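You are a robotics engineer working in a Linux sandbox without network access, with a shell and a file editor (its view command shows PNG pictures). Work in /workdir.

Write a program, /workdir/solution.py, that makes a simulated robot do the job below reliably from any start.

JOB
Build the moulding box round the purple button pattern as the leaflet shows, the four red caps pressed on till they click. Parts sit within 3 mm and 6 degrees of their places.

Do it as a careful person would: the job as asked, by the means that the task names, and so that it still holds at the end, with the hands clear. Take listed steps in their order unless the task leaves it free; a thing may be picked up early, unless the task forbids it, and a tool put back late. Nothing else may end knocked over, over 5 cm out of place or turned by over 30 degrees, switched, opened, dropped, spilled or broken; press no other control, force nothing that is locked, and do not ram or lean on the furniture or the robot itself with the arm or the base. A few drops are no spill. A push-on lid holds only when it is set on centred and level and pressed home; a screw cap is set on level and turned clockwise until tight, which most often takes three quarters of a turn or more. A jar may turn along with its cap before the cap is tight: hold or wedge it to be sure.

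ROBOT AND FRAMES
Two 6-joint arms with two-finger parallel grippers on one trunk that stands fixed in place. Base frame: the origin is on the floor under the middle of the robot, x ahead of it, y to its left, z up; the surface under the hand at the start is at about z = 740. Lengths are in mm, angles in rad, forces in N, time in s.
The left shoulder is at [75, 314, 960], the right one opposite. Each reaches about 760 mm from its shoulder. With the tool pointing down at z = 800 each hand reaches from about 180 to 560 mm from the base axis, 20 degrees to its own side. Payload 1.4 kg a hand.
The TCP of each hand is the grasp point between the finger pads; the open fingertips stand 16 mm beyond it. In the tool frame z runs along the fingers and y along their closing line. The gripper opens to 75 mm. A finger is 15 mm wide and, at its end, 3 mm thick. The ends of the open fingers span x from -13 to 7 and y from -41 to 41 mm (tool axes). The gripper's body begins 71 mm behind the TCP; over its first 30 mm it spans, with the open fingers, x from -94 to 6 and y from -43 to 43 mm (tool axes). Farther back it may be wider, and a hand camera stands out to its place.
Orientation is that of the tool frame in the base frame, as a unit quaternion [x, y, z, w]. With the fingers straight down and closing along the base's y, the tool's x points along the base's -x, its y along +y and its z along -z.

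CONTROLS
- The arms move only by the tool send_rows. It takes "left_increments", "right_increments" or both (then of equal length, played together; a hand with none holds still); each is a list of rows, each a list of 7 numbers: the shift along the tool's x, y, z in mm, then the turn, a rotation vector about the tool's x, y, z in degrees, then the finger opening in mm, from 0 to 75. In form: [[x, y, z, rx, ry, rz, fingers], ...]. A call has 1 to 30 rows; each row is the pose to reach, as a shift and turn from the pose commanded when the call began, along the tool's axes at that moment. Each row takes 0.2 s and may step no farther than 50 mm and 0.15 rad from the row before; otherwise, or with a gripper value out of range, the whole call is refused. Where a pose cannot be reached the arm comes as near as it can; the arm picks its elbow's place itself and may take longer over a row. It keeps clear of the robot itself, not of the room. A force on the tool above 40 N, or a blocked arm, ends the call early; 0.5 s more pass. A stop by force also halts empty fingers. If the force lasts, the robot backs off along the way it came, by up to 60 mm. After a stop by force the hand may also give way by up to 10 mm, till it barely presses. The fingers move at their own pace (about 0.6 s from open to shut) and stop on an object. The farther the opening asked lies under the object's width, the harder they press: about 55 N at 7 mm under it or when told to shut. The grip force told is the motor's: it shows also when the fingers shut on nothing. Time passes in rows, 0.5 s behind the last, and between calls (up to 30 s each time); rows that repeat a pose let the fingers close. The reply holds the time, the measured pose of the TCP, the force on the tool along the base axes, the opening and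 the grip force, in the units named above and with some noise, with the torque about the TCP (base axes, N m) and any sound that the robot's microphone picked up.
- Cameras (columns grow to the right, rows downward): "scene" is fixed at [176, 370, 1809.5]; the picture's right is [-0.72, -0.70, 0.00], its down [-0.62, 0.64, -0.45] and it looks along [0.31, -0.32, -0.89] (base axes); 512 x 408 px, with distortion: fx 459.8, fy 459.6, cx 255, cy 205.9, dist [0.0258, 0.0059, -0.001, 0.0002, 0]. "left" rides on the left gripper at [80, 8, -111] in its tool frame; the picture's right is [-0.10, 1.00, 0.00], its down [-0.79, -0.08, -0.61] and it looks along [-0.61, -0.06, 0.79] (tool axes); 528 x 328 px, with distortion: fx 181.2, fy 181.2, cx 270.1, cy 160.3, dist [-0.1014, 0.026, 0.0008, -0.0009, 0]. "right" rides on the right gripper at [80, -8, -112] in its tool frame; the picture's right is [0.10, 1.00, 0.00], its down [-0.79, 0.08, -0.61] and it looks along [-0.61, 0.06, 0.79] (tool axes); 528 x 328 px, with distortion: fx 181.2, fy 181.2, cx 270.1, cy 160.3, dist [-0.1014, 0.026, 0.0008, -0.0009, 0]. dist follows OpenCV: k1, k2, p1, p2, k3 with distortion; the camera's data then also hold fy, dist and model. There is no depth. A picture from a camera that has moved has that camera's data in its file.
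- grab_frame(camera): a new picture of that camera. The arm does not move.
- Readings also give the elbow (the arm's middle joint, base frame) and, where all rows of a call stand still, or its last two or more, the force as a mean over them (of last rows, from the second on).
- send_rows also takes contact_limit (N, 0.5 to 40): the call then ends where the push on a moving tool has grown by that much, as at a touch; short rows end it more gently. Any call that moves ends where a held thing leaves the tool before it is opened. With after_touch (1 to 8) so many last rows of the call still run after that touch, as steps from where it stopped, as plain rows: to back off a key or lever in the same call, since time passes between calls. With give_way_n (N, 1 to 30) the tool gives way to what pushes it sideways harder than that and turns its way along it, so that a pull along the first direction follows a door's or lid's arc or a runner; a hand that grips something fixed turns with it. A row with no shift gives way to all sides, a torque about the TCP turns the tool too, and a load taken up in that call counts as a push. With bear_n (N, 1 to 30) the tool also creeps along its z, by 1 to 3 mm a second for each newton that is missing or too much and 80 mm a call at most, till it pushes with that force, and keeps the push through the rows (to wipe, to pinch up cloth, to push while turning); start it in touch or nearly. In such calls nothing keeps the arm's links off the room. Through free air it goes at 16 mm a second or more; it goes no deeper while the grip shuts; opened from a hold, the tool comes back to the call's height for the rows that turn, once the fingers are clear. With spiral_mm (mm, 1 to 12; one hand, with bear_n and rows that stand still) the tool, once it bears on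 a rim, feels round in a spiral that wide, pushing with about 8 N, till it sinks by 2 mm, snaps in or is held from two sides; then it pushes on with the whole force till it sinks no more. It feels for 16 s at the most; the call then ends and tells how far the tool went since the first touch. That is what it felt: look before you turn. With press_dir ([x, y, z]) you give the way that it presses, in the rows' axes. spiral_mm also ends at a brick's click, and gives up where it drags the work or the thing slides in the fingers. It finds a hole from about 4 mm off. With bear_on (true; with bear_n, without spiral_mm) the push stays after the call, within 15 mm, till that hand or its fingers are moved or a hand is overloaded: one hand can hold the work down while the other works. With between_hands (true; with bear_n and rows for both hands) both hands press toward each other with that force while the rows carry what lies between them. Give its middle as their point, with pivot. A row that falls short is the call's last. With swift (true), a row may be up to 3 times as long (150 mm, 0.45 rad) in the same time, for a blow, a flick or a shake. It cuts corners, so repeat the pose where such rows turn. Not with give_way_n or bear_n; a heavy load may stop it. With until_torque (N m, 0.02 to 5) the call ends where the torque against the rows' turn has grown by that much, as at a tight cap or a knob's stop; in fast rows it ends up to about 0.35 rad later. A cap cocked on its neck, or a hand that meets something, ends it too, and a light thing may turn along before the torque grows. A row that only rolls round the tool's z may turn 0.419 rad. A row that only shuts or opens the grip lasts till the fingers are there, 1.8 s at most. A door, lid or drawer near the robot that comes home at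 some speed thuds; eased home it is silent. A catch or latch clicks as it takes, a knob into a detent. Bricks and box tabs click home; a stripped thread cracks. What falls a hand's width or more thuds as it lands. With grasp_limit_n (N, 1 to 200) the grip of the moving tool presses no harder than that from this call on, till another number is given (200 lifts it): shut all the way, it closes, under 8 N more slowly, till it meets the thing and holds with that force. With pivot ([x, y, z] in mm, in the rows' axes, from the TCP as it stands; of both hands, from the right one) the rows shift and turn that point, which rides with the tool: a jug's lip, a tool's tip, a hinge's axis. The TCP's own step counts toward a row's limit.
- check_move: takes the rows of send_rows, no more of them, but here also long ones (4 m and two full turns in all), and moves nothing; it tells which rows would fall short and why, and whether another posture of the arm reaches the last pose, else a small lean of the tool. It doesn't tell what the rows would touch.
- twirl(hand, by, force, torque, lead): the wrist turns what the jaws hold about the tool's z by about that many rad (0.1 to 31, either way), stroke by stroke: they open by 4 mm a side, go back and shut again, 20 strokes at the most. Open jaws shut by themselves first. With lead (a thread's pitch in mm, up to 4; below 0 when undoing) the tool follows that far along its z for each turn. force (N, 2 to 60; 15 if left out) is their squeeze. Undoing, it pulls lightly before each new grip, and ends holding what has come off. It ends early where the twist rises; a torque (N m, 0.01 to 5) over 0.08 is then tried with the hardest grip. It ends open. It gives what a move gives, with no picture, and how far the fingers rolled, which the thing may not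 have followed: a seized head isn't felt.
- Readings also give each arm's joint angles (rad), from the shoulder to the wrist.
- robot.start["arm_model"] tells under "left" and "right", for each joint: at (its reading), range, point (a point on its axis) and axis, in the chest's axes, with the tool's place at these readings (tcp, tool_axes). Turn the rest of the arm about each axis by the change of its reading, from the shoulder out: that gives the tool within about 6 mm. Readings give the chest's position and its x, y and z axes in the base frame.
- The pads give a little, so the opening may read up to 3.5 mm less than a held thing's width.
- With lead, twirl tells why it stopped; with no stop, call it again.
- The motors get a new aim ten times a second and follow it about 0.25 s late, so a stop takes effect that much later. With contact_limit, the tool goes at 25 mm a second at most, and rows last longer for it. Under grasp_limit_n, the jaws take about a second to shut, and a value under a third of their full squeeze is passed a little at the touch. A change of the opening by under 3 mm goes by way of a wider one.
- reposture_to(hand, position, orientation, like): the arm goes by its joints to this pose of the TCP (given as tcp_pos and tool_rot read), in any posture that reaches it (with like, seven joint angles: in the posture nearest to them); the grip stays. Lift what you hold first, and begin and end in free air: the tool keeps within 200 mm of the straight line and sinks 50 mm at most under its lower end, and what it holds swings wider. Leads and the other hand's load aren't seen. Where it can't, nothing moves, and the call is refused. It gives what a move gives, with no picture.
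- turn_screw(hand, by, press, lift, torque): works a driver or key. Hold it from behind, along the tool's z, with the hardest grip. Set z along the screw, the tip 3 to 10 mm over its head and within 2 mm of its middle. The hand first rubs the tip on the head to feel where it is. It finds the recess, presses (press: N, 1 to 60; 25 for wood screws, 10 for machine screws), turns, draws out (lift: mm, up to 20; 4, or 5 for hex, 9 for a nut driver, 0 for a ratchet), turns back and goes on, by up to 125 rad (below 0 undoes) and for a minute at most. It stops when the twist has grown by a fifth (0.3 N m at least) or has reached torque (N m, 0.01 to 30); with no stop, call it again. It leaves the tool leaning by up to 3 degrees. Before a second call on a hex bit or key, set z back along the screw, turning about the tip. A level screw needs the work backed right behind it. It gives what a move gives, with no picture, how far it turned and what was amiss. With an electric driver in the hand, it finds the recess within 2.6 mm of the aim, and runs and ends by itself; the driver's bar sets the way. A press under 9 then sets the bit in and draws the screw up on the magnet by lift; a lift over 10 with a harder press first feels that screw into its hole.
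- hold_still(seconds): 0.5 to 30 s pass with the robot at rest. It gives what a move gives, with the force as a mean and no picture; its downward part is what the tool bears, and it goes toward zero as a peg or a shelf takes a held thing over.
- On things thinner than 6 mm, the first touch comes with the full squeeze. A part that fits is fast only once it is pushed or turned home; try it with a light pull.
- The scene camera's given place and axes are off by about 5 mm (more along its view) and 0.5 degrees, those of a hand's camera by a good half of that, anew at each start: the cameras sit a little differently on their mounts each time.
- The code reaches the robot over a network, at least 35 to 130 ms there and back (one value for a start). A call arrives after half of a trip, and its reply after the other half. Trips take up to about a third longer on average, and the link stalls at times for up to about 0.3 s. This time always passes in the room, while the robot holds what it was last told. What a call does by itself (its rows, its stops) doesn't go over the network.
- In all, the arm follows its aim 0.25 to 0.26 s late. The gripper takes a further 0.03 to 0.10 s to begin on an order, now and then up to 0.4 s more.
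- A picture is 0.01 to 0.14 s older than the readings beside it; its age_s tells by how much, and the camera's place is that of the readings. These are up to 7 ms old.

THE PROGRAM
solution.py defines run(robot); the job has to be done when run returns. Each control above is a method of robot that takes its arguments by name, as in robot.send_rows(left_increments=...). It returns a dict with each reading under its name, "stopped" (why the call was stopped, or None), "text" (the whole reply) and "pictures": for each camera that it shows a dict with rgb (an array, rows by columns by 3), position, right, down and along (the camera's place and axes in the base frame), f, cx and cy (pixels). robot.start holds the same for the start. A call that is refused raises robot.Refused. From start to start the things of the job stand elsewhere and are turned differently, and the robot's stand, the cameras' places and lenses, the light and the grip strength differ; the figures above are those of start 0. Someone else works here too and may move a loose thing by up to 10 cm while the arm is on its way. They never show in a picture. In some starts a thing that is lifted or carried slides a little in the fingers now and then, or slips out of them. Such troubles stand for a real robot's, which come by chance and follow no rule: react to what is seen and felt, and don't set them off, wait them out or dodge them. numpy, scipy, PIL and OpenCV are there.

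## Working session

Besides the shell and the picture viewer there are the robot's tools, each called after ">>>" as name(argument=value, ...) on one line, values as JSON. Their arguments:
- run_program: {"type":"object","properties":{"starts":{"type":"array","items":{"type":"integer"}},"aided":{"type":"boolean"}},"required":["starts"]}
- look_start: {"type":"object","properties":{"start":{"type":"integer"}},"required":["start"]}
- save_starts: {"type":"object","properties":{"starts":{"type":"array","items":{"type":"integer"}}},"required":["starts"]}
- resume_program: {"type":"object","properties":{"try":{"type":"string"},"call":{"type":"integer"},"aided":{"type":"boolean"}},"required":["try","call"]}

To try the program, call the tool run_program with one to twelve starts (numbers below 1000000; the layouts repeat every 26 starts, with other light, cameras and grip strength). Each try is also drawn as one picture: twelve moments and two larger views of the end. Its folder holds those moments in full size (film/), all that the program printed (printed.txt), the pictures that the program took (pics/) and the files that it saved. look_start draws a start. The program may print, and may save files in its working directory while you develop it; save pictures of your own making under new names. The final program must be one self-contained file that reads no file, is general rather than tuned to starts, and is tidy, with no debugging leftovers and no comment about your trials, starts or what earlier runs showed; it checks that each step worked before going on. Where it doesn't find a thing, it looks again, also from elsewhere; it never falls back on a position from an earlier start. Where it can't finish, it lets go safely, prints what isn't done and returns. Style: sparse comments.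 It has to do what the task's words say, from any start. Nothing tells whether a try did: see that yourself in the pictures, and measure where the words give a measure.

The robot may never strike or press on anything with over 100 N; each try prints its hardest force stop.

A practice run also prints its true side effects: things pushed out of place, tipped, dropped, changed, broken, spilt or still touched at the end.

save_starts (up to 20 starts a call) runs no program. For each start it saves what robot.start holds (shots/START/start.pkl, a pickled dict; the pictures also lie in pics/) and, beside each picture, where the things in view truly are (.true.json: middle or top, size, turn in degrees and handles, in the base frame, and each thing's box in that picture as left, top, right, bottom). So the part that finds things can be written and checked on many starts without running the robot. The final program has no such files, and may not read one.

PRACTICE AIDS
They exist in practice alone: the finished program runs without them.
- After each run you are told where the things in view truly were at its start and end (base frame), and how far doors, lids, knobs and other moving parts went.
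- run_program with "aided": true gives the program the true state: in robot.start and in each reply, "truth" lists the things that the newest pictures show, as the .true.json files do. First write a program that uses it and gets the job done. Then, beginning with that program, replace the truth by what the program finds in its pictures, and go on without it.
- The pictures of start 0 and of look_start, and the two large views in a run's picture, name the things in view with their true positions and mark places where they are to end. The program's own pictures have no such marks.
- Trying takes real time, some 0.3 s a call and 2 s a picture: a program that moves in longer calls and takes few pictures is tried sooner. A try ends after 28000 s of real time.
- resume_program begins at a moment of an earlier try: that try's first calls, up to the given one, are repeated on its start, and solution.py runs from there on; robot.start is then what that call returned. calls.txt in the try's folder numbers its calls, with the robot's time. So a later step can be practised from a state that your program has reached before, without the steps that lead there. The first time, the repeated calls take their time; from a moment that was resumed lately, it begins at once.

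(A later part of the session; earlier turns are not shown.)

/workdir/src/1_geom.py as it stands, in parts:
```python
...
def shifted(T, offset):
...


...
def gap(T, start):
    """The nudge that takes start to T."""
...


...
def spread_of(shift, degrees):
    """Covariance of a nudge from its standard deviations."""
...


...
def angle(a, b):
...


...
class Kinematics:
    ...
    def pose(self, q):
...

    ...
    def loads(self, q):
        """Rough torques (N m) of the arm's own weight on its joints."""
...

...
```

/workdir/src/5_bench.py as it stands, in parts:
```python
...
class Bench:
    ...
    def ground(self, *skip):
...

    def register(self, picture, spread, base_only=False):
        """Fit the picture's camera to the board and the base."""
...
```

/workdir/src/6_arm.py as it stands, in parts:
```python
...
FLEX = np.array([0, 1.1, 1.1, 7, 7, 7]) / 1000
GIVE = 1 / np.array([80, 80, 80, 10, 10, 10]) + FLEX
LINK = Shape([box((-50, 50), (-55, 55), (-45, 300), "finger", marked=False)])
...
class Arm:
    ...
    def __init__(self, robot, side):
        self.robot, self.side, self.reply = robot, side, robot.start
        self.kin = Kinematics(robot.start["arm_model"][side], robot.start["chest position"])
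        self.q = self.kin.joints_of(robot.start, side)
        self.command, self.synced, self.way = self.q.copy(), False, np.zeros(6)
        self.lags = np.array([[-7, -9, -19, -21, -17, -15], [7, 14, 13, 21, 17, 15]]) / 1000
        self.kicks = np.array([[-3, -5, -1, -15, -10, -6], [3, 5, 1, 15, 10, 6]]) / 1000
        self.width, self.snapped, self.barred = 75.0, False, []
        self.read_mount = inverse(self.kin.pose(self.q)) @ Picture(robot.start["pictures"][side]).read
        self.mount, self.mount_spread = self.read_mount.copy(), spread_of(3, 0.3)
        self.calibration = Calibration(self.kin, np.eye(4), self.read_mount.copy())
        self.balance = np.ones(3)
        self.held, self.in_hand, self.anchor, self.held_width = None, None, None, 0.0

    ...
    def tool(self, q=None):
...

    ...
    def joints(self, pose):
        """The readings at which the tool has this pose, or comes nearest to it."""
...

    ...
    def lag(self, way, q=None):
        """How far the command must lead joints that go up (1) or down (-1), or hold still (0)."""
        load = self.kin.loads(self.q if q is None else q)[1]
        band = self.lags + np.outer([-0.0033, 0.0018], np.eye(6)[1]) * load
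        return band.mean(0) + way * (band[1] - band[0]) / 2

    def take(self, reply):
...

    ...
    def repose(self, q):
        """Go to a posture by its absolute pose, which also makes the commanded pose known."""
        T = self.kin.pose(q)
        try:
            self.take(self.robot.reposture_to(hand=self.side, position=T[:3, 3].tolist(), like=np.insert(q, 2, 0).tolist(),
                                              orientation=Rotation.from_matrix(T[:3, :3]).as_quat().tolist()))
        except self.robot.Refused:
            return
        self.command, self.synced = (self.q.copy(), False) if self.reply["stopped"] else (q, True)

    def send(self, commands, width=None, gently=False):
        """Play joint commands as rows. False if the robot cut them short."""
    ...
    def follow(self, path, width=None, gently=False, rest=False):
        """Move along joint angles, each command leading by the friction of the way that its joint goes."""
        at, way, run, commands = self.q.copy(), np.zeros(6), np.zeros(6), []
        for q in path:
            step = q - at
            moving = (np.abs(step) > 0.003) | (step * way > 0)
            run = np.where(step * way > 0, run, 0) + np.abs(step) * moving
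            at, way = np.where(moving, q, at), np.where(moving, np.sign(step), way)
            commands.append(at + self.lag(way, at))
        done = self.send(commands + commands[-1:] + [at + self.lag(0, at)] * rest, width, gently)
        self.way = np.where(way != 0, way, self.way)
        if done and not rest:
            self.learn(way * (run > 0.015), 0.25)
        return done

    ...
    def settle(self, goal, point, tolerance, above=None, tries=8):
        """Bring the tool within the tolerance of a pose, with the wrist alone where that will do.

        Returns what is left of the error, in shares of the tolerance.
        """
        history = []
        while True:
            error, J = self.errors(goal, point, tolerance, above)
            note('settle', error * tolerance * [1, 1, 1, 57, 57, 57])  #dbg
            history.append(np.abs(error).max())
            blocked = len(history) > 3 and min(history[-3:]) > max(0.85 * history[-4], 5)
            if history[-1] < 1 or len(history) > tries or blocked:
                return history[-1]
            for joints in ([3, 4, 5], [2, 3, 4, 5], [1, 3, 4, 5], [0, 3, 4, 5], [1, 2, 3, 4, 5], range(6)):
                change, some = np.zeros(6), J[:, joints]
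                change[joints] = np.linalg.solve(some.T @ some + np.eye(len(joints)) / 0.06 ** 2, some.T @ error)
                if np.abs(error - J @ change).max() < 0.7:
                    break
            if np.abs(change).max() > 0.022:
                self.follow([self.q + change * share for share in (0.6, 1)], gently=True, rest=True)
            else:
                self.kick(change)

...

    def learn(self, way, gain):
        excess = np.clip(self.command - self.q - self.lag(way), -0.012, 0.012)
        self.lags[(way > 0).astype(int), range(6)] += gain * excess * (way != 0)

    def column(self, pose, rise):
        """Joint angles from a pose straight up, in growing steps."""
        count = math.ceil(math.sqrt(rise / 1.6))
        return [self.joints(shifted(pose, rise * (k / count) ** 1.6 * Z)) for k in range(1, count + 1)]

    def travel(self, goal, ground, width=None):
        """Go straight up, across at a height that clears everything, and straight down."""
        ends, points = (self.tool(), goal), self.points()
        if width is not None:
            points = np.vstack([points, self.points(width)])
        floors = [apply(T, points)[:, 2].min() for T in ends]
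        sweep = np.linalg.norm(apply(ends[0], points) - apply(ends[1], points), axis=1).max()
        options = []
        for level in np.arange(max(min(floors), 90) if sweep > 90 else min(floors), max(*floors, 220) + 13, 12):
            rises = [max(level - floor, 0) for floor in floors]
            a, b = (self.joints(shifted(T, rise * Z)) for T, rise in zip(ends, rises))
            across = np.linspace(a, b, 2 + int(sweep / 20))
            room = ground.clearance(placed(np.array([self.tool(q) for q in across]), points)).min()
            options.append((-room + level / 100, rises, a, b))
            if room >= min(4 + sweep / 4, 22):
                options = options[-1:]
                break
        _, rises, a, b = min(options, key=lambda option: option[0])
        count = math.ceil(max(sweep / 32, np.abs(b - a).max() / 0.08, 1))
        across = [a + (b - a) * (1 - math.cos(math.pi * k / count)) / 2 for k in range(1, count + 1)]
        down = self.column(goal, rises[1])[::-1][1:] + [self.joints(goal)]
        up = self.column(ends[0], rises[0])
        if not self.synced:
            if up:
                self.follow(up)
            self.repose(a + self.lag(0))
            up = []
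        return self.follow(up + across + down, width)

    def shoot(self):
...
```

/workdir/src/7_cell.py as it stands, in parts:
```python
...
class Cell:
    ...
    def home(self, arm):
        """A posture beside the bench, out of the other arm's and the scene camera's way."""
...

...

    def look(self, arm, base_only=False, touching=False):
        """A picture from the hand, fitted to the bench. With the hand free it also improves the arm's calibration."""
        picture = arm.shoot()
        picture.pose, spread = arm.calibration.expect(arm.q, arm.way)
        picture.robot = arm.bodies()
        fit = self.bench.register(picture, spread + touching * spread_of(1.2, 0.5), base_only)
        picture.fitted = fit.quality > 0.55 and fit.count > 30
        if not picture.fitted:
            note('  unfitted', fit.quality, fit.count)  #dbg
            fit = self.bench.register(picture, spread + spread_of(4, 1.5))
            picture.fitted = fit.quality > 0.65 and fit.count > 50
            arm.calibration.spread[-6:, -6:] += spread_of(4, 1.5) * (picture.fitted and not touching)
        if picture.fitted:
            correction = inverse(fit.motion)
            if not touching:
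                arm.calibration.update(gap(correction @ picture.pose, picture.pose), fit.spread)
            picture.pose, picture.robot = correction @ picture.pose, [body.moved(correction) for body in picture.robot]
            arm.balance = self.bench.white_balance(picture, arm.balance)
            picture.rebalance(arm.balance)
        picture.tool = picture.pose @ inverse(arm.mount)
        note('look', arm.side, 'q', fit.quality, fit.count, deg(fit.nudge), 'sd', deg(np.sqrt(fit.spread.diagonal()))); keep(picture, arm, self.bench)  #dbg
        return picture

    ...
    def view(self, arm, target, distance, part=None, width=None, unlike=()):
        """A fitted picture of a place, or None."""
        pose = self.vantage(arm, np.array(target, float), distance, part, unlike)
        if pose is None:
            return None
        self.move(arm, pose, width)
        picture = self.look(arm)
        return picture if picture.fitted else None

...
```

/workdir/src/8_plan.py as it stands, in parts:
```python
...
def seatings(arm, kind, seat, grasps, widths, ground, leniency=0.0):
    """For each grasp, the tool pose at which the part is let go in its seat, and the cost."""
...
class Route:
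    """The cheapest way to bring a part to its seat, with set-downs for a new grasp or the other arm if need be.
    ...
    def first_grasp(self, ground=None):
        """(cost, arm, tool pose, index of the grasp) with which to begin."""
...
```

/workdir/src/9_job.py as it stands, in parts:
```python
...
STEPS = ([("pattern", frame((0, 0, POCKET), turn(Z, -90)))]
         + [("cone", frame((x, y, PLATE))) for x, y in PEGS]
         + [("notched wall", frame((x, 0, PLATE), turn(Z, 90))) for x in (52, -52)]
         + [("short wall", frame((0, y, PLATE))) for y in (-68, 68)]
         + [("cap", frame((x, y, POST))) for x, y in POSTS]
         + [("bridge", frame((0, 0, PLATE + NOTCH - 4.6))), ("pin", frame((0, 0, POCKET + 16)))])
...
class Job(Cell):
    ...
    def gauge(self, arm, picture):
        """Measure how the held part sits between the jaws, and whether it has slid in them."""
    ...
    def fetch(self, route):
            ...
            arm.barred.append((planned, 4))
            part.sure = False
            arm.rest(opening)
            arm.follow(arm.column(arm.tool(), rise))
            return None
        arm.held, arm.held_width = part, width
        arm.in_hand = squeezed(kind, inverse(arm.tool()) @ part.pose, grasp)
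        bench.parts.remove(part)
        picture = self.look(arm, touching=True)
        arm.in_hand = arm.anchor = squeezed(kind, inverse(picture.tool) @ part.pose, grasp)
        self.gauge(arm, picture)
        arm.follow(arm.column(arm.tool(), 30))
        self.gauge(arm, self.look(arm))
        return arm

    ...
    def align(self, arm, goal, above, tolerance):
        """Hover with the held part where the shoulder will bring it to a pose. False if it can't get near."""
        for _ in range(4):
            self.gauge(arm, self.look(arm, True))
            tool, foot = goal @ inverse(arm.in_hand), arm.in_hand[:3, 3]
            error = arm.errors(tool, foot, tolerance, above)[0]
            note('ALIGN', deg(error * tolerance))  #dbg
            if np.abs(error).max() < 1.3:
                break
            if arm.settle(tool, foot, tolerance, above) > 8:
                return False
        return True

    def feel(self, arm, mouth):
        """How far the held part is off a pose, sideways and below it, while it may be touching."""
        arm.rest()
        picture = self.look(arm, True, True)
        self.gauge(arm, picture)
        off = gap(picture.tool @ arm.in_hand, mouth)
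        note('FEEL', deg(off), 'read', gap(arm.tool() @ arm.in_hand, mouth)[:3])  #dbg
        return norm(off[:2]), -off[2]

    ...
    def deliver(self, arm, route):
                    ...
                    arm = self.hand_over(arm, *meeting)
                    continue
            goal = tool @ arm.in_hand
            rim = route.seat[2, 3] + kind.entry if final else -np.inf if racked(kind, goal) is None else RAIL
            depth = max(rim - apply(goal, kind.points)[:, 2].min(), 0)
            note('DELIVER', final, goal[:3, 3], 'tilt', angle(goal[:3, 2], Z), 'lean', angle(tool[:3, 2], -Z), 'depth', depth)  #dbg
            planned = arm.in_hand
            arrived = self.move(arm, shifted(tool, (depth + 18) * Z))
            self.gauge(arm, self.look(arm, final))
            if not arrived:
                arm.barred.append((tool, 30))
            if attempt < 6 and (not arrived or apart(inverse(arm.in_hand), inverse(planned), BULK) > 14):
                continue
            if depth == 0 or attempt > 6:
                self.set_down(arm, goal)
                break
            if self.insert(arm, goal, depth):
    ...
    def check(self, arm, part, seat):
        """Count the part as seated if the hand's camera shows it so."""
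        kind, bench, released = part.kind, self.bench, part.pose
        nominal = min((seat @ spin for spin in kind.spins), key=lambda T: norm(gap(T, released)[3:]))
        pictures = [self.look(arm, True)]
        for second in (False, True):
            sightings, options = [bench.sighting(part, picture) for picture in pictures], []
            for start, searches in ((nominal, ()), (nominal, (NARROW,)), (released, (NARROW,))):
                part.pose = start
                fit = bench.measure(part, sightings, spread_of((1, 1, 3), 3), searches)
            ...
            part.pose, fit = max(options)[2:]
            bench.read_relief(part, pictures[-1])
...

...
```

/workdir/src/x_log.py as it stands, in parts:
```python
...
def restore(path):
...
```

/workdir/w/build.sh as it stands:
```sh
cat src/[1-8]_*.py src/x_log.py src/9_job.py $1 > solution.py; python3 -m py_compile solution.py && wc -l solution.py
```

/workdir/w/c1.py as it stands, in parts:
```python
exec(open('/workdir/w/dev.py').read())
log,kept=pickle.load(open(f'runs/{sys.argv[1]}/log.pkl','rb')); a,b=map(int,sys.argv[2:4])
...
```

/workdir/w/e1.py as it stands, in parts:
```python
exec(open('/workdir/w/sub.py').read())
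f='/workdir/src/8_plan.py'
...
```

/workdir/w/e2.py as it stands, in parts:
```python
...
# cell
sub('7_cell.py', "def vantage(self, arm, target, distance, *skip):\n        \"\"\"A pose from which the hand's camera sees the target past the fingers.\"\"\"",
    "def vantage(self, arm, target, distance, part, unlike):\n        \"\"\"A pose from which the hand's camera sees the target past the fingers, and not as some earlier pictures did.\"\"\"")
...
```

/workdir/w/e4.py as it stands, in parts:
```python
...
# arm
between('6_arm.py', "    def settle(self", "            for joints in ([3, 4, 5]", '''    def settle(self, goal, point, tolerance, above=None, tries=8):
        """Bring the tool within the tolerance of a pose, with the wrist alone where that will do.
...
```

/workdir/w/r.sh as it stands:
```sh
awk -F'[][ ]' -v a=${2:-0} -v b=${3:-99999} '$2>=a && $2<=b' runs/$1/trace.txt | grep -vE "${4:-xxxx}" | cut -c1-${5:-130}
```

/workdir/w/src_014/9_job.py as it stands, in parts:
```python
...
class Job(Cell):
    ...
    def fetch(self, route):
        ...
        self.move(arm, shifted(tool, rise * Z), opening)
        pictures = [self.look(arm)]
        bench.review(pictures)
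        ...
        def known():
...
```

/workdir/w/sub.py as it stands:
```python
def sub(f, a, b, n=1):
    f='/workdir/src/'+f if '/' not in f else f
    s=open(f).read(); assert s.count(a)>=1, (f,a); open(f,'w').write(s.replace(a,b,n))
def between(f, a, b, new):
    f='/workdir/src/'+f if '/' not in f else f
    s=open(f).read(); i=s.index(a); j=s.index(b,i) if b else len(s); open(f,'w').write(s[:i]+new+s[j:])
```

```bash
cd /workdir; sh w/r.sh 023_start96 363 391 "kick" 140
```

```text
[363 574s] look left q 0.89 600 [ 0.31 -0.09 -0.12 -0.02 -0.01 -0.06] sd [0.11 0.18 0.15 0.03 0.05 0.03]
[363 574s] locate notched wall 0 0.99 [ 0.4  -0.23  0.12  0.06  0.17  0.36] [ 30.45 171.8   23.13] 0.18
[363 574s] FETCH notched wall right 9.91 [ 30.45 171.8   23.13] lean 53.89 opening 64.50 rise 27.41
[369 597s] look right q 0.89 968 [ 1.89  1.17 -0.16 -0.1   0.17 -0.12] sd [0.04 0.05 0.04 0.02 0.03 0.02]
[369 597s] locate notched wall 1 0.95 [ 0.13 -0.06 -0.09  0.05 -0.03  0.03] [ 30.56 171.72  23.05] 0.18
[369 597s] settle [ 2.08  8.63 16.47  0.94 -1.3   0.27]
[370 599s] settle [ -6.17  -2.9  -16.76  -1.9    1.02  -0.83]
[371 600s] settle [ 1.72  1.93 -1.22 -0.4  -1.4  -1.02]
[372 602s] settle [-2.61  4.03  3.39  0.44 -0.31  0.6 ]
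[373 604s] settle [ -6.07  -2.08 -15.53  -1.     0.7   -0.15]
[374 606s] settle [ -8.73  -1.37 -21.08  -1.23   1.55   0.82]
[375 607s] settle [-4.81  1.33  1.88  0.05 -0.04  0.87]
[376 608s] settle [ -6.77  -2.35 -17.65  -0.86   1.04   0.64]
[377 610s] settle [-3.61 -0.55  3.37 -0.23 -0.02  0.52]
[378 611s] settle [-5.07 -3.21 -6.13 -0.93  0.46  0.24]
[379 611s]   unfitted 0.00 662
[379 611s] look right q 0.88 874 [ 6.12  4.02 13.43  0.98 -1.5   0.11] sd [0.05 0.07 0.06 0.02 0.05 0.03]
[379 611s] locate notched wall 2 0.61 [ 0.03 -0.01 -0.11 -0.02  0.14 -0.  ] [ 30.65 171.71  22.93] 0.29
[379 611s] locate notched wall 0 0.99 [-0.46  3.28 -0.13 -0.11 -0.66  0.05] [ 29.84 175.04  22.91] 0.52
[379 611s] settle [-1.91  3.42  2.34 -0.59 -0.94  0.43]
[380 614s] settle [-4.87  2.28 -7.69 -0.39  0.23  0.57]
[381 616s] settle [ -6.47  -1.87 -10.47  -0.83   1.03   0.55]
[382 617s] settle [ -4.2   -3.04 -10.6   -0.89   0.27  -0.04]
[383 617s]   unfitted 0.15 753
[383 617s] look right q 0.89 828 [ -0.61  -0.6  -11.95  -0.91   1.23  -0.36] sd [0.08 0.13 0.04 0.02 0.03 0.05]
[383 617s] locate notched wall 1 0.97 [ 0.05  0.04  0.07  0.09  0.22 -0.03] [ 29.97 175.05  22.98] 0.32
[383 617s] settle [ -4.58  -3.8  -24.75  -1.7    1.66  -0.39]
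[384 620s] settle [-0.27 -0.08  2.48 -0.39  0.02 -0.35]
[385 621s] settle [ -3.39  -2.66 -11.97  -1.11   0.94  -0.35]
[386 623s] settle [-4.66 -3.45 -6.14 -1.33  1.22 -0.29]
[387 624s] settle [ 2.97  3.36 14.48  1.21 -1.98 -0.09]
[388 624s]   unfitted 0.16 870
[388 624s] look right q 0.86 879 [ 1.67 -0.27 -5.73 -0.94  1.17 -0.05] sd [0.04 0.06 0.06 0.02 0.05 0.03]
[388 624s] locate notched wall 2 0.64 [ 0.04  0.02 -0.04  0.    0.07  0.07] [ 30.04 175.06  22.94] 0.26
[388 624s] locate notched wall 0 1.00 [-0.01  1.38 -0.11 -0.08 -0.08  0.19] [ 29.93 176.46  22.87] 0.38
[388 624s] shut 3.55 64.50 46.50
[391 630s] STUDY notched wall [ 29.93 176.46  22.87]
```

```bash
cd /workdir; sh w/r.sh 023_start96 252 290 "gauge|look" 110 | head -64; grep -c unfitted runs/02[13]*/trace.txt
```

```text
[252 413s] DELIVER True [  0. -54.  20.] tilt 0.00 lean 35.79 depth 6.80
[258 433s]   wide 0.60 0.83 35 [ 0.13  0.32 -3.21 -0.03 -0.01  0.  ]
[258 433s] ALIGN [ 5.05 -0.83  5.08 -0.01 -0.96  0.01]
[258 433s] settle [ 5.05 -0.83  5.08 -0.01 -0.96  0.01]
[259 435s] kick [  0.     0.   -19.78  -4.07   9.17   1.17] [  0.42  -2.61  -5.57 -15.65  10.76   1.49]
[259 435s] settle [ 0.52 -0.05  3.    0.37  0.11  0.14]
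[260 436s] kick [ 0.    0.    0.   -1.9   0.17  4.42] [  0.11   0.08   8.77 -17.17   0.33   3.43]
[260 436s] settle [-1.18 -0.11  4.69  0.32  0.7   0.24]
[261 437s] settle [-0.71 -0.12  4.6   0.32  0.57  0.25]
[262 439s] kick [  0.     0.   -16.61  20.14   0.48  -0.87] [-0.37 -0.81  1.19  8.5  -0.1  -3.03]
[262 439s] settle [1.07 0.18 5.09 0.36 0.16 0.19]
[263 440s] kick [  0.     0.   -16.78  10.36  -0.83   0.72] [ 0.06 -0.11  0.68 -1.53 -1.79  0.59]
[263 440s] settle [1.03 0.04 5.05 0.3  0.18 0.19]
[264 441s] kick [  0.     0.   -17.14  11.31   0.21   0.56] [-0.24  0.32 -5.01  4.91  0.06 -0.73]
[264 441s] settle [0.97 0.13 3.96 0.31 0.08 0.18]
[265 442s] kick [  0.     0.   -13.     7.28  -0.51   0.69] [-0.15 -0.02  0.04  0.04  0.   -0.06]
[265 442s] settle [0.96 0.22 3.96 0.31 0.08 0.19]
[266 444s] kick [  0.     0.   -12.72   6.79  -1.14   0.66] [ 0.3  -0.27 -0.09  0.07 -0.09  0.13]
[266 444s] settle [0.95 0.23 3.84 0.31 0.08 0.19]
[267 444s]   wide 0.69 0.69 35 [ 0.18  0.1  -1.61  4.53 -0.87  0.04]
[267 444s] ALIGN [0.91 0.06 4.71 0.33 0.13 0.17]
[267 444s] settle [0.91 0.06 4.71 0.33 0.13 0.17]
[268 445s] kick [  0.     0.   -15.9   10.57   0.04   0.19] [-0.7  -1.47  1.37  1.3   0.8   0.51]
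[268 445s] settle [1.26 0.37 4.75 0.37 0.03 0.21]
[269 446s] kick [  0.     0.   -14.84   6.8   -2.1    0.49] [-0.73  0.16 -0.    0.14 -3.11 -0.02]
[269 446s] settle [ 1.33  0.49  4.52  0.25 -0.01  0.23]
[270 448s] kick [  0.     0.   -13.64   4.87  -2.89   0.2 ] [ 0.23  1.04 -3.74  0.58 -2.37 -0.14]
[270 448s] settle [0.93 0.2  3.57 0.14 0.02 0.2 ]
[271 449s] kick [ 0.    0.    0.   -4.88 -1.43  4.06] [ -0.82   0.76  -1.   -10.63  -1.19   2.09]
[271 449s] settle [-1.    0.23  2.9   0.02  0.46  0.28]
[272 450s] kick [ 0.    0.    0.    4.66 -2.56  1.7 ] [ 0.32 -0.06  5.11  0.25 -2.32  1.65]
[272 450s] settle [ 0.04  0.03  4.   -0.1   0.24  0.31]
[273 450s]   wide 0.69 0.89 35 [ 0.24  0.22 -2.02 -0.18  0.02  0.01]
[273 450s]   refutes 0 0.00 0 0.00
[273 450s] ALIGN [-0.05 -0.79  4.44 -0.16  0.31  0.28]
[273 450s] settle [-0.05 -0.79  4.44 -0.16  0.3   0.27]
[274 452s] kick [  0.     0.   -18.3   20.19   6.01  -2.81] [-0.92 -2.17 -5.22 12.54  3.84 -4.4 ]
[274 452s] settle [ 0.89 -0.07  3.2   0.04 -0.    0.21]
[275 453s] kick [ 0.    0.    0.   -3.92  0.6   3.62] [ -1.04   0.98  -1.32 -10.63  -0.16   4.16]
[275 453s] settle [-1.3   0.35  2.64 -0.02  0.42  0.39]
[276 454s] kick [ 0.    0.    0.    5.56 -3.51 -0.12] [ 0.37 -0.06  3.13  1.92 -3.42 -0.46]
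[276 454s] settle [-0.31  0.13  3.26 -0.14  0.23  0.35]
[277 454s] ALIGN [-0.19 -0.82  3.32 -0.18  0.25  0.28]
[277 454s] settle [-0.19 -0.82  3.32 -0.18  0.25  0.28]
[278 455s] kick [  0.     0.   -14.58  17.41   6.19  -2.65] [-0.98 -1.8   1.81  9.08  5.62 -3.66]
[278 455s] settle [ 1.28  0.12  3.98  0.08 -0.06  0.24]
[279 457s] kick [  0.     0.   -13.1    5.63  -0.13  -0.49] [-0.5  -0.23 -0.2   0.01  0.01 -0.01]
[279 457s] settle [ 1.16  0.39  3.8   0.08 -0.06  0.27]
[280 458s] kick [ 0.    0.    0.   -6.7  -2.64  3.69] [ -0.29   2.37   6.07 -20.26  -2.96   3.82]
[280 458s] settle [-1.19  0.12  5.09 -0.11  0.64  0.38]
[281 459s] settle [-0.63  0.47  5.45 -0.1   0.42  0.5 ]
[282 460s] kick [  0.     0.   -17.48  18.2   -3.64  -4.21] [ 0.37 -0.67 -0.31 12.83 -5.15 -4.04]
[282 460s] settle [ 2.11  0.1   5.24 -0.26 -0.17  0.27]
[283 462s] kick [  0.     0.   -17.48   5.61   0.55  -1.1 ] [ 0.9   0.32 -3.37  4.68 -0.21 -1.86]
[283 462s] settle [ 2.43  0.12  4.57 -0.25 -0.27  0.19]
[284 463s] kick [  0.     0.   -15.02   1.61   0.54  -0.13] [ 0.32 -0.18  0.07  0.13 -0.09  0.05]
[284 463s] settle [ 2.47  0.13  4.52 -0.25 -0.28  0.19]
[285 464s] PECK 0 0 0 read [-3.2  -0.   -1.36]
[288 468s]   wide 0.62 0.83 34 [ 0.18  0.2  -1.25 -0.93  0.14 -0.  ]
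[288 468s] FEEL [-0.07  1.12 -1.43  0.96 -0.67 -0.03] read [-0.11  1.81 -1.41]
runs/021_start53/trace.txt:0
runs/021_start54/trace.txt:0
runs/021_start56/trace.txt:0
runs/021_start60/trace.txt:0
runs/021_start61/trace.txt:2
runs/021_start64/trace.txt:0
runs/021_start70/trace.txt:6
runs/021_start71/trace.txt:2
runs/021_start74/trace.txt:0
runs/021_start75/trace.txt:0
runs/021_start76/trace.txt:0
runs/021_start85/trace.txt:0
runs/023_start102/trace.txt:0
runs/023_start78/trace.txt:0
runs/023_start81/trace.txt:0
runs/023_start83/trace.txt:0
runs/023_start84/trace.txt:0
runs/023_start88/trace.txt:12
runs/023_start91/trace.txt:0
runs/023_start94/trace.txt:0
runs/023_start96/trace.txt:7
```

```bash
cd /workdir; cp -r src w/src_023; cat > w/q1.py <<'E'
exec(open('/workdir/w/dev.py').read())
job=restore('runs/023_start96/state_3_324.pkl'); name,seat=STEPS[3]
p=[p for p in job.bench.parts if p.kind.name==name][0]; 
r=Route(job.arms,p,job.bench.ground(p),seat); print('direct',r.direct.min(1))
for k,a in enumerate(job.arms):
    g=r.direct[k].argmin(); G=p.kind.grasps; T,c=seatings(a,p.kind,seat,G.poses[g:g+1],G.widths[g:g+1],r.ground); print(a.side,c,a.joints(T[0]),a.joints(shifted(T[0],40*Z)),angle(T[0][:3,2],-Z))
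p.pose[1,3]=172
r=Route(job.arms,p,job.bench.ground(p),seat); c,a,T,g=r.first_grasp(); print(c,a.side,repr(a.joints(T)),a.joints(shifted(T,27*Z)),a.kin.crook, a.kin.loads(a.joints(T)))
E
python3 w/q1.py
```

```text
direct [19.8  2.9]
left [19.8] [0.61 1.24 0.8  0.05 2.14 0.26] [0.61 1.19 0.76 0.15 2.14 0.26] 66.0
right [2.9] [0.36 0.93 1.21 0.13 1.82 0.24] [0.36 0.88 1.14 0.25 1.82 0.24] 48.0
10.074702415001372 right array([0.65, 1.31, 0.63, 0.29, 2.04, 0.45]) [0.65 1.28 0.58 0.36 2.04 0.45] 0.23996793559692756 [ 0.   11.94  5.05  0.92 -0.13  0.  ]
```

```bash
cd /workdir; cat > w/d3.py <<'E'


def _build(self):
    arm = self.arms[1]
    self.arms[0].follow(np.linspace(self.arms[0].q, self.home(self.arms[0]), 10)[1:])
    for bend in (0.36, 0.55):
        q0 = np.array([0.0, 1.2 - (bend - 0.36) / 2, 0.24 + bend, 0.29 - (bend - 0.36) / 2, 2.04, 0.45])
        q0[0] = -0.35
        arm.follow(np.linspace(arm.q, q0, 20)[1:])
        for gently in (True, False):
            arm.repose(q0 + arm.lag(0)); T = arm.tool(q0)
            for k in range(7):
                goal = shifted(T, [0, 3 * (-1) ** k, 8 * (k % 3 - 1)]); change = arm.joints(goal) - arm.q
                arm.follow([arm.q + change * s for s in (0.6, 1)], gently=gently, rest=True)
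                out = [gap(arm.tool(), goal)[2]]; F = arm.reply['right_contact_force']; dq = arm.q - arm.joints(goal)
                for _ in range(2):
                    arm.take(self.robot.hold_still(seconds=0.5)); out.append(gap(arm.tool(), goal)[2])
                print(bend, gently, np.round(change * 1000), np.round(dq * 1000), np.round(out, 1), F)
Job.build = _build
E
sh w/build.sh w/d3.py
```

```text
2436 solution.py
```

>>> run_program(starts=[96], aided=true)

```text
start 96: the program ran to its end; ended at 117 s after 91 calls; force stops 0; side effects: none; picture: runs/025_start96/film.png
truly, at the start (base frame, mm): purple button pattern middle [452.0, 155.0, 758.0], turned 18.0 degrees; green locating cone middle [512.0, 245.0, 759.0], turned -9.0 degrees; notched mould wall middle [645.0, 175.0, 773.0], turned -90.0 degrees; short mould wall middle [525.0, 175.0, 773.0], turned -90.0 degrees; green locating cone middle [504.0, -63.0, 759.0], turned -115.0 degrees; notched mould wall middle [705.0, 175.0, 773.0], turned -90.0 degrees; short mould wall middle [585.0, 175.0, 773.0], turned -90.0 degrees; grey sprue bridge middle [703.0, -460.0, 755.0], turned 21.0 degrees; yellow sprue pin middle [492.0, -310.0, 784.0], turned 57.0 degrees; red post cap middle [551.0, -378.0, 756.0], turned 6.0 degrees; red post cap middle [537.0, -212.0, 756.0], turned -167.0 degrees; red post cap middle [702.0, -318.0, 756.0], turned -40.0 degrees; red post cap middle [409.0, -245.0, 753.0], turned 8.0 degrees
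truly, at the end (base frame, mm): purple button pattern middle [452.0, 155.0, 758.0], turned 18.0 degrees; green locating cone middle [512.0, 245.0, 759.0], turned -9.0 degrees; notched mould wall middle [645.0, 175.0, 773.0], turned -90.0 degrees; short mould wall middle [525.0, 175.0, 773.0], turned -90.0 degrees; green locating cone middle [504.0, -63.0, 759.0], turned -115.0 degrees; notched mould wall middle [705.0, 175.0, 773.0], turned -90.0 degrees; short mould wall middle [585.0, 175.0, 773.0], turned -90.0 degrees; grey sprue bridge middle [703.0, -460.0, 755.0], turned 21.0 degrees; yellow sprue pin middle [492.0, -310.0, 784.0], turned 57.0 degrees; red post cap middle [551.0, -378.0, 756.0], turned 6.0 degrees; red post cap middle [537.0, -212.0, 756.0], turned -167.0 degrees; red post cap middle [702.0, -318.0, 756.0], turned -40.0 degrees; red post cap middle [409.0, -245.0, 753.0], turned 8.0 degrees
  2.  -6.   6. -11.   7.   2.] [4.1 4.4 4.5] [-9.0, 3.3, -1.5]
0.36 True [  8. -14.  98. -69.   1.   4.] [ -3.   9. -20.  22.  -2.   2.] [-1.3 -1.5 -1.5] [10.8, -3.7, 0.1]
0.36 False [  4.  -1.  18. -17.   5.  -0.] [-5.  2. 14.  1. -4.  1.] [-7.8 -6.2 -5.8] [-10.6, 4.3, -1.9]
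0.36 False [ -4.  16. -76.  46.  -5.  -7.] [  7.  14. -14.   9.   5.   4.] [-4.6 -4.2 -4. ] [-8.7, 3.2, -2.3]
0.36 False [  3. -35.  25.   6.   4.   2.] [-10.  10. -10.  15.  -8.  -1.] [-5.8 -6.  -6. ] [10.7, -3.5, 1.0]
0.36 False [  0.  12.  29. -59.  -1.  -4.] [-0. 12.  2. 15.  1. -1.] [-11.4 -12.  -11.8] [13.4, -4.0, -0.7]
0.36 False [ 10. -33.   7.  -1.   7.   6.] [-4.  0.  4.  3. -2.  3.] [-2.5 -2.4 -2.3] [-2.4, -0.6, -1.3]
0.36 False [ -6.  22. -79.  47.  -7.  -8.] [ 8.  2.  7. -6.  5.  5.] [-2.8 -3.  -3. ] [9.8, -4.0, -0.8]
0.36 False [  1. -21.  94. -73.   4.   1.] [-2.  3. -0. 12. -5. -0.] [-3.9 -3.8 -3.8] [2.0, -0.7, -0.9]
0.55 True [  4.  -6.  43. -38.   2.   1.] [-7.  2. -5. 11. -2. -1.] [-0.9 -0.9 -0.7] [2.6, -0.3, 0.8]
0.55 True [ -3.   5. -39.  24.  -7.  -5.] [  3.   6. -18.   7.   7.   3.] [2.5 0.2 0.1] [15.1, -4.7, 1.4]
0.55 True [  7. -25.  18.   9.   2.   3.] [-3. -1.  2. -7. -2. -2.] [1.1 1.1 1.2] [-2.3, 1.2, -0.8]
0.55 True [ -7.  27.  12. -36.  -6.  -3.] [ 7. -1. 14.  1.  1.  2.] [-5.5 -5.3 -4.9] [-7.5, 2.7, -2.5]
0.55 True [  3. -20.  -5.  15.   7.   4.] [-3.  6. -2.  1. -6. -2.] [-3.7 -3.4 -3.4] [-4.2, 1.9, -1.0]
0.55 True [ -7.   3. -45.  35.  -3.  -3.] [  4.  -7.   3. -13.   2.   4.] [5.5 5.5 5.5] [0.5, -0.8, -0.4]
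0.55 True [  6.   5.  64. -50.   6.   2.] [-8. -1. -8. 16. -5. -1.] [1.  1.  0.9] [8.7, -3.9, 1.5]
0.55 False [  5.   2.  12. -12.   5.   3.] [-2. -0.  9. -2. -0. -3.] [-3.6 -3.6 -3.5] [5.9, -2.8, -0.5]
0.55 False [ -7.   7. -55.  38.  -8.  -3.] [ 8.  0.  4. -8.  6.  2.] [-0.4 -0.4  0. ] [-10.4, 4.9, -1.9]
0.55 False [  1. -20.   3.  23.   2.   4.] [-1. -5.  1. -8. -2. -3.] [3.9 3.9 4. ] [-6.4, 1.7, -2.3]
0.55 False [ -8.  31.  13. -35.  -7.  -3.] [ 3. -8. 13.  4. -0.  2.] [-0.8 -0.7 -0.5] [-3.3, 2.0, -0.7]
0.55 False [  7. -12.  -6.  12.   9.   3.] [ -8. -13.   2.  -4.  -6.   2.] [8.2 4.8 4.7] [10.6, -3.3, 1.3]
0.55 False [ -2.  21. -58.  41.  -3.  -7.] [  2. -13.  21. -13.   3.   5.] [2.2 2.3 2.5] [-10.1, 3.1, -2.1]
0.55 False [  8.  11.  47. -50.   5.   1.] [-3. -2.  5.  5.  1. -1.] [-1.5 -1.5 -1.4] [-3.6, 2.0, -0.9]
Not done: pattern, cone, cone, notched wall, notched wall, short wall, short wall, cap, cap, cap, cap, bridge, pin
cpu 1 calls 91
```

```bash
cd /workdir; head -7 runs/025_start96/printed.txt; sh w/r.sh 023_start96 398 452 "kick|locate|identify" 110 | head -60
```

```text
0.36 True [  5.   4.  33. -20.   5.   1.] [-4.  4.  1. 10.  2. -2.] [-4.7 -4.6 -4.5] [-7.2, 1.6, -1.8]
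0.36 True [ -6.  14. -68.  37. -10.  -3.] [ 7.  5. -5. -4.  5.  5.] [-0.3 -0.3 -0.3] [0.6, -0.9, -1.0]
0.36 True [  2. -26.  15.  18.   3.   1.] [ -3.   4. -12.   1.  -7.  -1.] [1.9 1.9 1.9] [4.7, -2.3, 0.2]
0.36 True [ -7.  18.  31. -46.  -2.  -4.] [ 3.  6. -7. 16.  2. -0.] [-3.9 -3.9 -3.7] [4.0, -1.3, -0.6]
0.36 True [  7. -30.  22.  -4.   7.   6.] [-8. -3.  5. -0. -3. -4.] [-0.2 -0.3 -0.4] [10.3, -3.8, 0.6]
0.36 True [ -2.  26. -82.  51.  -6.  -2.] [  2.  -6.   6. -11.   7.   2.] [4.1 4.4 4.5] [-9.0, 3.3, -1.5]
0.36 True [  8. -14.  98. -69.   1.   4.] [ -3.   9. -20.  22.  -2.   2.] [-1.3 -1.5 -1.5] [10.8, -3.7, 0.1]
[398 656s] look left q 0.93 781 [-1.45 -0.34 -0.46 -0.03 -0.09 -0.08] sd [0.08 0.1  0.09 0.02 0.04 0.02]
[398 656s] FETCH notched wall right 15.41 [ 29.93 176.45  22.9 ] lean 54.00 opening 64.50 rise 27.60
[404 682s]   unfitted 0.24 792
[404 682s] look right q 0.93 825 [ 0.38  2.43  4.55  0.72 -0.92  0.09] sd [0.05 0.07 0.04 0.02 0.03 0.02]
[404 682s] settle [-0.74  8.67  2.99 -0.06 -0.42  0.62]
[405 685s] settle [-1.09  0.94  1.57 -1.67 -0.5  -0.94]
[406 687s] settle [ 1.1   2.97  3.91  0.31 -0.28  0.15]
[407 688s] settle [-0.87 -0.33 -3.28 -0.53  0.32 -0.2 ]
[408 689s] settle [-2.15 -1.06  2.41 -0.7   0.59 -0.09]
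[409 691s] settle [ -3.66  -2.51 -16.91  -1.28   1.32  -0.13]
[410 692s] settle [-2.77 -1.19  3.85 -0.78  0.77  0.03]
[411 694s] settle [ -3.17  -1.81 -14.06  -1.18   1.23   0.01]
[412 695s] settle [-3.55 -1.24  3.38 -1.01  1.06  0.05]
[413 695s] look right q 0.81 876 [-1.67 -0.54  1.22  0.01 -0.01  0.08] sd [0.05 0.06 0.06 0.02 0.04 0.03]
[413 695s] settle [-4.35  3.46  5.02 -1.3   1.85  0.14]
[414 698s] settle [-3.44  6.35  6.04 -0.76  1.39  0.25]
[415 699s] settle [ 1.24  0.23  3.92 -0.69  0.9  -0.71]
[416 700s] settle [ -3.42  -3.31 -14.94  -1.75   2.4   -0.57]
[417 702s] settle [ 0.75  0.18  1.16 -0.69  1.03 -0.54]
[418 703s] settle [-1.95 -2.14  2.82 -1.09  1.55 -0.6 ]
[419 705s] settle [-1.01 -1.28 -6.24 -0.69  1.12 -0.53]
[420 705s]   unfitted 0.52 850
[420 705s] look right q 0.90 878 [ 5.48 -0.12 -2.17 -0.09  0.13 -0.3 ] sd [0.05 0.08 0.07 0.03 0.05 0.03]
[420 705s] settle [ 3.49 -1.51 -8.82 -0.86  1.16 -0.89]
[421 708s] settle [ 1.77 -4.23  1.42 -1.13  1.6  -0.93]
[422 709s] settle [ 2.46  2.3   4.97 -0.33  0.66 -0.58]
[423 710s] settle [-1.75 -0.58  3.9  -1.25  1.88 -0.47]
[424 712s] settle [ 0.33  0.83 -1.33 -0.89  1.42 -0.49]
[425 713s] settle [-0.5   0.3  -4.25 -1.01  1.51 -0.57]
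[426 714s] settle [-2.23  0.5   1.62 -1.09  1.67 -0.37]
[427 714s]   unfitted 0.08 893
[427 714s] look right q 0.85 870 [ 0.95  5.01  2.26  0.08 -0.09  0.41] sd [0.05 0.07 0.06 0.02 0.05 0.03]
[427 714s] shut inf 64.50 46.50
[430 719s] STUDY notched wall [ 29.83 182.84  22.96]
[435 743s] look left q 0.93 1189 [-0.21 -0.33  0.02 -0.    0.03 -0.04] sd [0.11 0.12 0.13 0.02 0.04 0.02]
[437 747s] look left q 0.91 836 [-0.53 -0.25 -0.5  -0.02 -0.06 -0.02] sd [0.08 0.09 0.09 0.02 0.04 0.02]
[437 747s] FETCH notched wall right 20.15 [ 29.62 182.75  22.95] lean 59.91 opening 64.50 rise 43.48
[443 774s] look right q 0.91 652 [-0.9  -0.78 -0.7  -0.04 -0.04 -0.13] sd [0.06 0.11 0.09 0.02 0.04 0.04]
[443 774s] settle [-0.64  6.91 15.41  0.91 -1.57  0.41]
[444 776s] settle [-4.61 -1.15 -7.07 -0.84 -0.62 -0.63]
[445 778s] settle [-2.21 -1.27 -9.1  -0.67 -1.46 -0.99]
[446 780s] settle [-2.17  1.21 -1.96 -0.18 -0.03  0.05]
[447 781s] settle [ 0.6   1.23  0.74  0.05 -0.91 -0.42]
[448 782s] settle [ 0.03 -0.03 -0.2  -0.23 -0.77 -0.58]
[449 782s] look right q 0.87 888 [ 0.06  0.41  0.23 -0.1   0.04 -0.16] sd [0.06 0.07 0.05 0.02 0.04 0.03]
[452 786s] shut 0.53 45.70 46.50
```

```bash
cd /workdir; cat > w/d3.py <<'E'


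def _build(self):
    arm = self.arms[1]
    for a in self.arms:
        a.follow(np.linspace(a.q, self.home(a), 10)[1:]); a.repose(self.home(a))
    q0 = np.array([0.62, 1.2, 0.58, 0.36, 2.04, 0.45]); T = arm.tool(q0); print(T[:3, 3])
    arm.follow(list(np.linspace(arm.q, arm.joints(shifted(T, 60 * Z)), 22)[1:]) + arm.column(T, 60)[::-1][1:] + [q0])
    def watch(goal, n):
        out = [gap(arm.tool(), goal)[2]]; F = arm.reply['right_contact_force']; dq = arm.q - arm.joints(goal)
        for _ in range(n):
            arm.take(self.robot.hold_still(seconds=0.5)); out.append(gap(arm.tool(), goal)[2])
        print(np.round(dq * 1000), np.round(out, 1), F)
    watch(T, 4)
    for k in range(8):
        goal = shifted(T, [0, 3 * (-1) ** k, 16 * (k % 2)]); change = arm.joints(goal) - arm.q
        arm.follow([arm.q + change * s for s in (0.6, 1)], gently=True, rest=True)
        watch(goal, 3 * (k > 3))
Job.build = _build
E
sh w/build.sh w/d3.py
```

```text
2436 solution.py
```

>>> run_program(starts=[96], aided=true)

```text
start 96: the program ran to its end; ended at 45 s after 30 calls; force stops 0; side effects: none; picture: runs/026_start96/film.png
truly, at the start (base frame, mm): purple button pattern middle [452.0, 155.0, 758.0], turned 18.0 degrees; green locating cone middle [512.0, 245.0, 759.0], turned -9.0 degrees; notched mould wall middle [645.0, 175.0, 773.0], turned -90.0 degrees; short mould wall middle [525.0, 175.0, 773.0], turned -90.0 degrees; green locating cone middle [504.0, -63.0, 759.0], turned -115.0 degrees; notched mould wall middle [705.0, 175.0, 773.0], turned -90.0 degrees; short mould wall middle [585.0, 175.0, 773.0], turned -90.0 degrees; grey sprue bridge middle [703.0, -460.0, 755.0], turned 21.0 degrees; yellow sprue pin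 middle [492.0, -310.0, 784.0], turned 57.0 degrees; red post cap middle [551.0, -378.0, 756.0], turned 6.0 degrees; red post cap middle [537.0, -212.0, 756.0], turned -167.0 degrees; red post cap middle [702.0, -318.0, 756.0], turned -40.0 degrees; red post cap middle [409.0, -245.0, 753.0], turned 8.0 degrees
truly, at the end (base frame, mm): purple button pattern middle [452.0, 155.0, 758.0], turned 18.0 degrees; green locating cone middle [512.0, 245.0, 759.0], turned -9.0 degrees; notched mould wall middle [645.0, 175.0, 773.0], turned -90.0 degrees; short mould wall middle [525.0, 175.0, 773.0], turned -90.0 degrees; green locating cone middle [504.0, -63.0, 759.0], turned -115.0 degrees; notched mould wall middle [705.0, 175.0, 773.0], turned -90.0 degrees; short mould wall middle [585.0, 175.0, 773.0], turned -90.0 degrees; grey sprue bridge middle [703.0, -460.0, 755.0], turned 21.0 degrees; yellow sprue pin middle [492.0, -310.0, 784.0], turned 57.0 degrees; red post cap middle [551.0, -378.0, 756.0], turned 6.0 degrees; red post cap middle [537.0, -212.0, 756.0], turned -167.0 degrees; red post cap middle [702.0, -318.0, 756.0], turned -40.0 degrees; red post cap middle [409.0, -245.0, 753.0], turned 8.0 degrees; slotted mould base middle [615.0, -70.0, 786.0], turned -90.0 degrees; mould work board middle [680.0, -70.0, 757.0], turned -90.0 degrees; mould leaflet middle [844.0, -70.0, 882.0], turned -90.0 degrees
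[654.36  53.22 893.51]
[  3.   1. -26.  16.   4.   9.] [7.2 2.3 2.4 2.5 2.6] [16.3, 11.3, 0.3]
[-1.  2. -1. -2.  0.  3.] [-0.7] [4.4, 2.5, -0.9]
[ 8. 13. -4. 10.  4.  4.] [-8.3] [8.9, 6.4, -0.2]
[-1. 17. -3. -4. -7. -1.] [-9.7] [-2.3, -2.3, -3.4]
[  3. -16.  15. -17.  -0.   5.] [7.3] [-13.1, -10.1, -2.1]
[-7. -6.  3. -0. -6. -1.] [2.9 6.3 6.5 6.6] [-11.2, -8.7, -2.7]
[  2. -16.  24.  -3.   1.   1.] [0.9 1.4 1.6 1.8] [-9.2, -6.9, -2.0]
[ -3.   3. -10.   5.  -0.  -4.] [1.6 1.4 1.4 1.4] [9.6, 6.9, 1.4]
[  8. -12.  10. -14.   9.   1.] [6.5 6.9 7.1 7.2] [-12.8, -9.0, -2.1]
Not done: pattern, cone, cone, notched wall, notched wall, short wall, short wall, cap, cap, cap, cap, bridge, pin
cpu 1 calls 30
```

```bash
cd /workdir; cat > w/d3.py <<'E'


def _build(self):
    arm = self.arms[0]
    q0 = np.array([0.0, 1.0, 0.85, 0.4, 1.6, 0.1])
    def probe():
        d = []
        s = np.array([1, 1, -1, 1, 1, 1]) * 0.04
        for sign in (1, -1):
            arm.send([q0 - sign * s] * 2 + [q0 - sign * s * f for f in (0.75, 0.5, 0.25, 0, 0)], gently=True); d.append(arm.command - arm.q)
        return (d[0] + d[1]) * 500
    arm.repose(q0)
    for name in ('repose', 'plain'):
        out = []
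        for k in range(9):
            t = arm.reply['time_s']; arm.repose(q0 + 0.002 * k); dt = arm.reply['time_s'] - t
            if name == 'plain': arm.send([q0 + 0.02, q0])
            out.append(probe())
        print(name, round(dt, 1), np.round(np.mean(out, 0), 1), np.round(np.std(out, 0), 1), np.round(np.array(out)[:, 2]))
Job.build = _build
E
sh w/build.sh w/d3.py
```

```text
2437 solution.py
```

>>> run_program(starts=[96], aided=true)

```text
start 96: the program ran to its end; ended at 98 s after 64 calls; force stops 0; side effects: none; picture: runs/027_start96/film.png
truly, at the start (base frame, mm): purple button pattern middle [452.0, 155.0, 758.0], turned 18.0 degrees; green locating cone middle [512.0, 245.0, 759.0], turned -9.0 degrees; notched mould wall middle [645.0, 175.0, 773.0], turned -90.0 degrees; short mould wall middle [525.0, 175.0, 773.0], turned -90.0 degrees; green locating cone middle [504.0, -63.0, 759.0], turned -115.0 degrees; notched mould wall middle [705.0, 175.0, 773.0], turned -90.0 degrees; short mould wall middle [585.0, 175.0, 773.0], turned -90.0 degrees; grey sprue bridge middle [703.0, -460.0, 755.0], turned 21.0 degrees; yellow sprue pin middle [492.0, -310.0, 784.0], turned 57.0 degrees; red post cap middle [551.0, -378.0, 756.0], turned 6.0 degrees; red post cap middle [537.0, -212.0, 756.0], turned -167.0 degrees; red post cap middle [702.0, -318.0, 756.0], turned -40.0 degrees; red post cap middle [409.0, -245.0, 753.0], turned 8.0 degrees
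truly, at the end (base frame, mm): purple button pattern middle [452.0, 155.0, 758.0], turned 18.0 degrees; green locating cone middle [512.0, 245.0, 759.0], turned -9.0 degrees; notched mould wall middle [645.0, 175.0, 773.0], turned -90.0 degrees; short mould wall middle [525.0, 175.0, 773.0], turned -90.0 degrees; green locating cone middle [504.0, -63.0, 759.0], turned -115.0 degrees; notched mould wall middle [705.0, 175.0, 773.0], turned -90.0 degrees; short mould wall middle [585.0, 175.0, 773.0], turned -90.0 degrees; grey sprue bridge middle [703.0, -460.0, 755.0], turned 21.0 degrees; yellow sprue pin middle [492.0, -310.0, 784.0], turned 57.0 degrees; red post cap middle [551.0, -378.0, 756.0], turned 6.0 degrees; red post cap middle [537.0, -212.0, 756.0], turned -167.0 degrees; red post cap middle [702.0, -318.0, 756.0], turned -40.0 degrees; red post cap middle [409.0, -245.0, 753.0], turned 8.0 degrees; mould leaflet middle [844.0, -70.0, 882.0], turned -90.0 degrees; mould work board middle [680.0, -70.0, 757.0], turned -90.0 degrees; slotted mould base middle [615.0, -70.0, 786.0], turned -90.0 degrees
repose 0.8 [-0.2 -1.4 -3.2 -1.6  0.3  0.6] [0.8 3.5 2.9 1.5 1.  1.2] [-6.  3. -8. -1. -5. -3. -2. -4. -2.]
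plain 0.8 [ 0.  -7.5 -0.4 -2.1  1.2 -0.1] [ 1.7  2.3 12.3  6.4  2.2  1. ] [ 16. -12.   9.  16.  -8. -14.   4. -19.   4.]
Not done: pattern, cone, cone, notched wall, notched wall, short wall, short wall, cap, cap, cap, cap, bridge, pin
cpu 1 calls 64
```

```bash
cd /workdir; python3 - <<'E'
exec(open('w/sub.py').read())
sub('6_arm.py','''        at, way, run, commands = self.q.copy(), np.zeros(6), np.zeros(6), []
''','''        at, way, commands = self.q.copy(), np.zeros(6), []
''')
sub('6_arm.py','''            run = np.where(step * way > 0, run, 0) + np.abs(step) * moving
''','')
sub('6_arm.py','''        if done and not rest:
            self.learn(way * (run > 0.015), 0.25)
''','')
between('6_arm.py','    def learn(self, way, gain):','    def column(','')
sub('6_arm.py','''        self.lags = np.array([[-7, -9, -19, -21, -17, -15], [7, 14, 13, 21, 17, 15]]) / 1000
''','')
sub('6_arm.py','''GIVE = 1 /''','''LAGS = np.array([[-7, -9, -19, -21, -17, -15], [7, 14, 13, 21, 17, 15]]) / 1000
GIVE = 1 /''')
sub('6_arm.py','band = self.lags +','band = LAGS +')
sub('6_arm.py','''        return self.follow(up + across + down, width)
''','''        arrived = self.follow(up + across + down, width)
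        if arrived:
            self.repose(self.command)
        return arrived
''')
sub('6_arm.py','''        """Go to a posture by its absolute pose, which also makes the commanded pose known."""''','''        """Go to a posture by its absolute pose; unlike plain rows, this leaves the commanded pose exactly known."""''')
sub('6_arm.py','for share in (0.6, 1)], gently=True, rest=True)','for share in (0.3, 0.55, 0.8, 1)], gently=True, rest=True)')
sub('7_cell.py','def look(self, arm, base_only=False, touching=False):','def look(self, arm, touching=False):')
sub('7_cell.py','''        fit = self.bench.register(picture, spread + touching * spread_of(1.2, 0.5), base_only)''','''        over_base = (np.abs(arm.tool()[:3, 3]) < (90, 105, 180)).all()
        fit = self.bench.register(picture, spread + touching * spread_of(1.2, 0.5), over_base)''')
sub('9_job.py','self.gauge(arm, self.look(arm, True))','self.gauge(arm, self.look(arm))')
sub('9_job.py','self.look(arm, True, True)','self.look(arm, touching=True)')
sub('9_job.py','self.look(arm, final)','self.look(arm)')
sub('9_job.py','pictures = [self.look(arm, True)]','pictures = [self.look(arm)]')
E
grep -n "look(" src/*.py | cut -c1-140; cat > w/d4.py <<'E'


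del STEPS[3:]
Job.inspect = lambda self: None
E
sh w/build.sh w/d4.py
```

```text
src/7_cell.py:69:    def look(self, arm, touching=False):
src/7_cell.py:118:        picture = self.look(arm)
src/9_job.py:91:        picture = self.look(arm)
src/9_job.py:108:            tool = aim() if bench.locate(part, self.look(arm), 1.5) else None
src/9_job.py:125:        picture = self.look(arm, touching=True)
src/9_job.py:129:        self.gauge(arm, self.look(arm))
src/9_job.py:139:        picture = self.look(giver)
src/9_job.py:144:                picture = self.look(taker)
src/9_job.py:166:        self.gauge(holder, self.look(holder))
src/9_job.py:172:            self.gauge(arm, self.look(arm))
src/9_job.py:185:        picture = self.look(arm, touching=True)
src/9_job.py:266:            self.gauge(arm, self.look(arm))
src/9_job.py:283:            part.sure = self.bench.locate(part, self.look(arm))
src/9_job.py:289:        pictures = [self.look(arm)]
2418 solution.py
```

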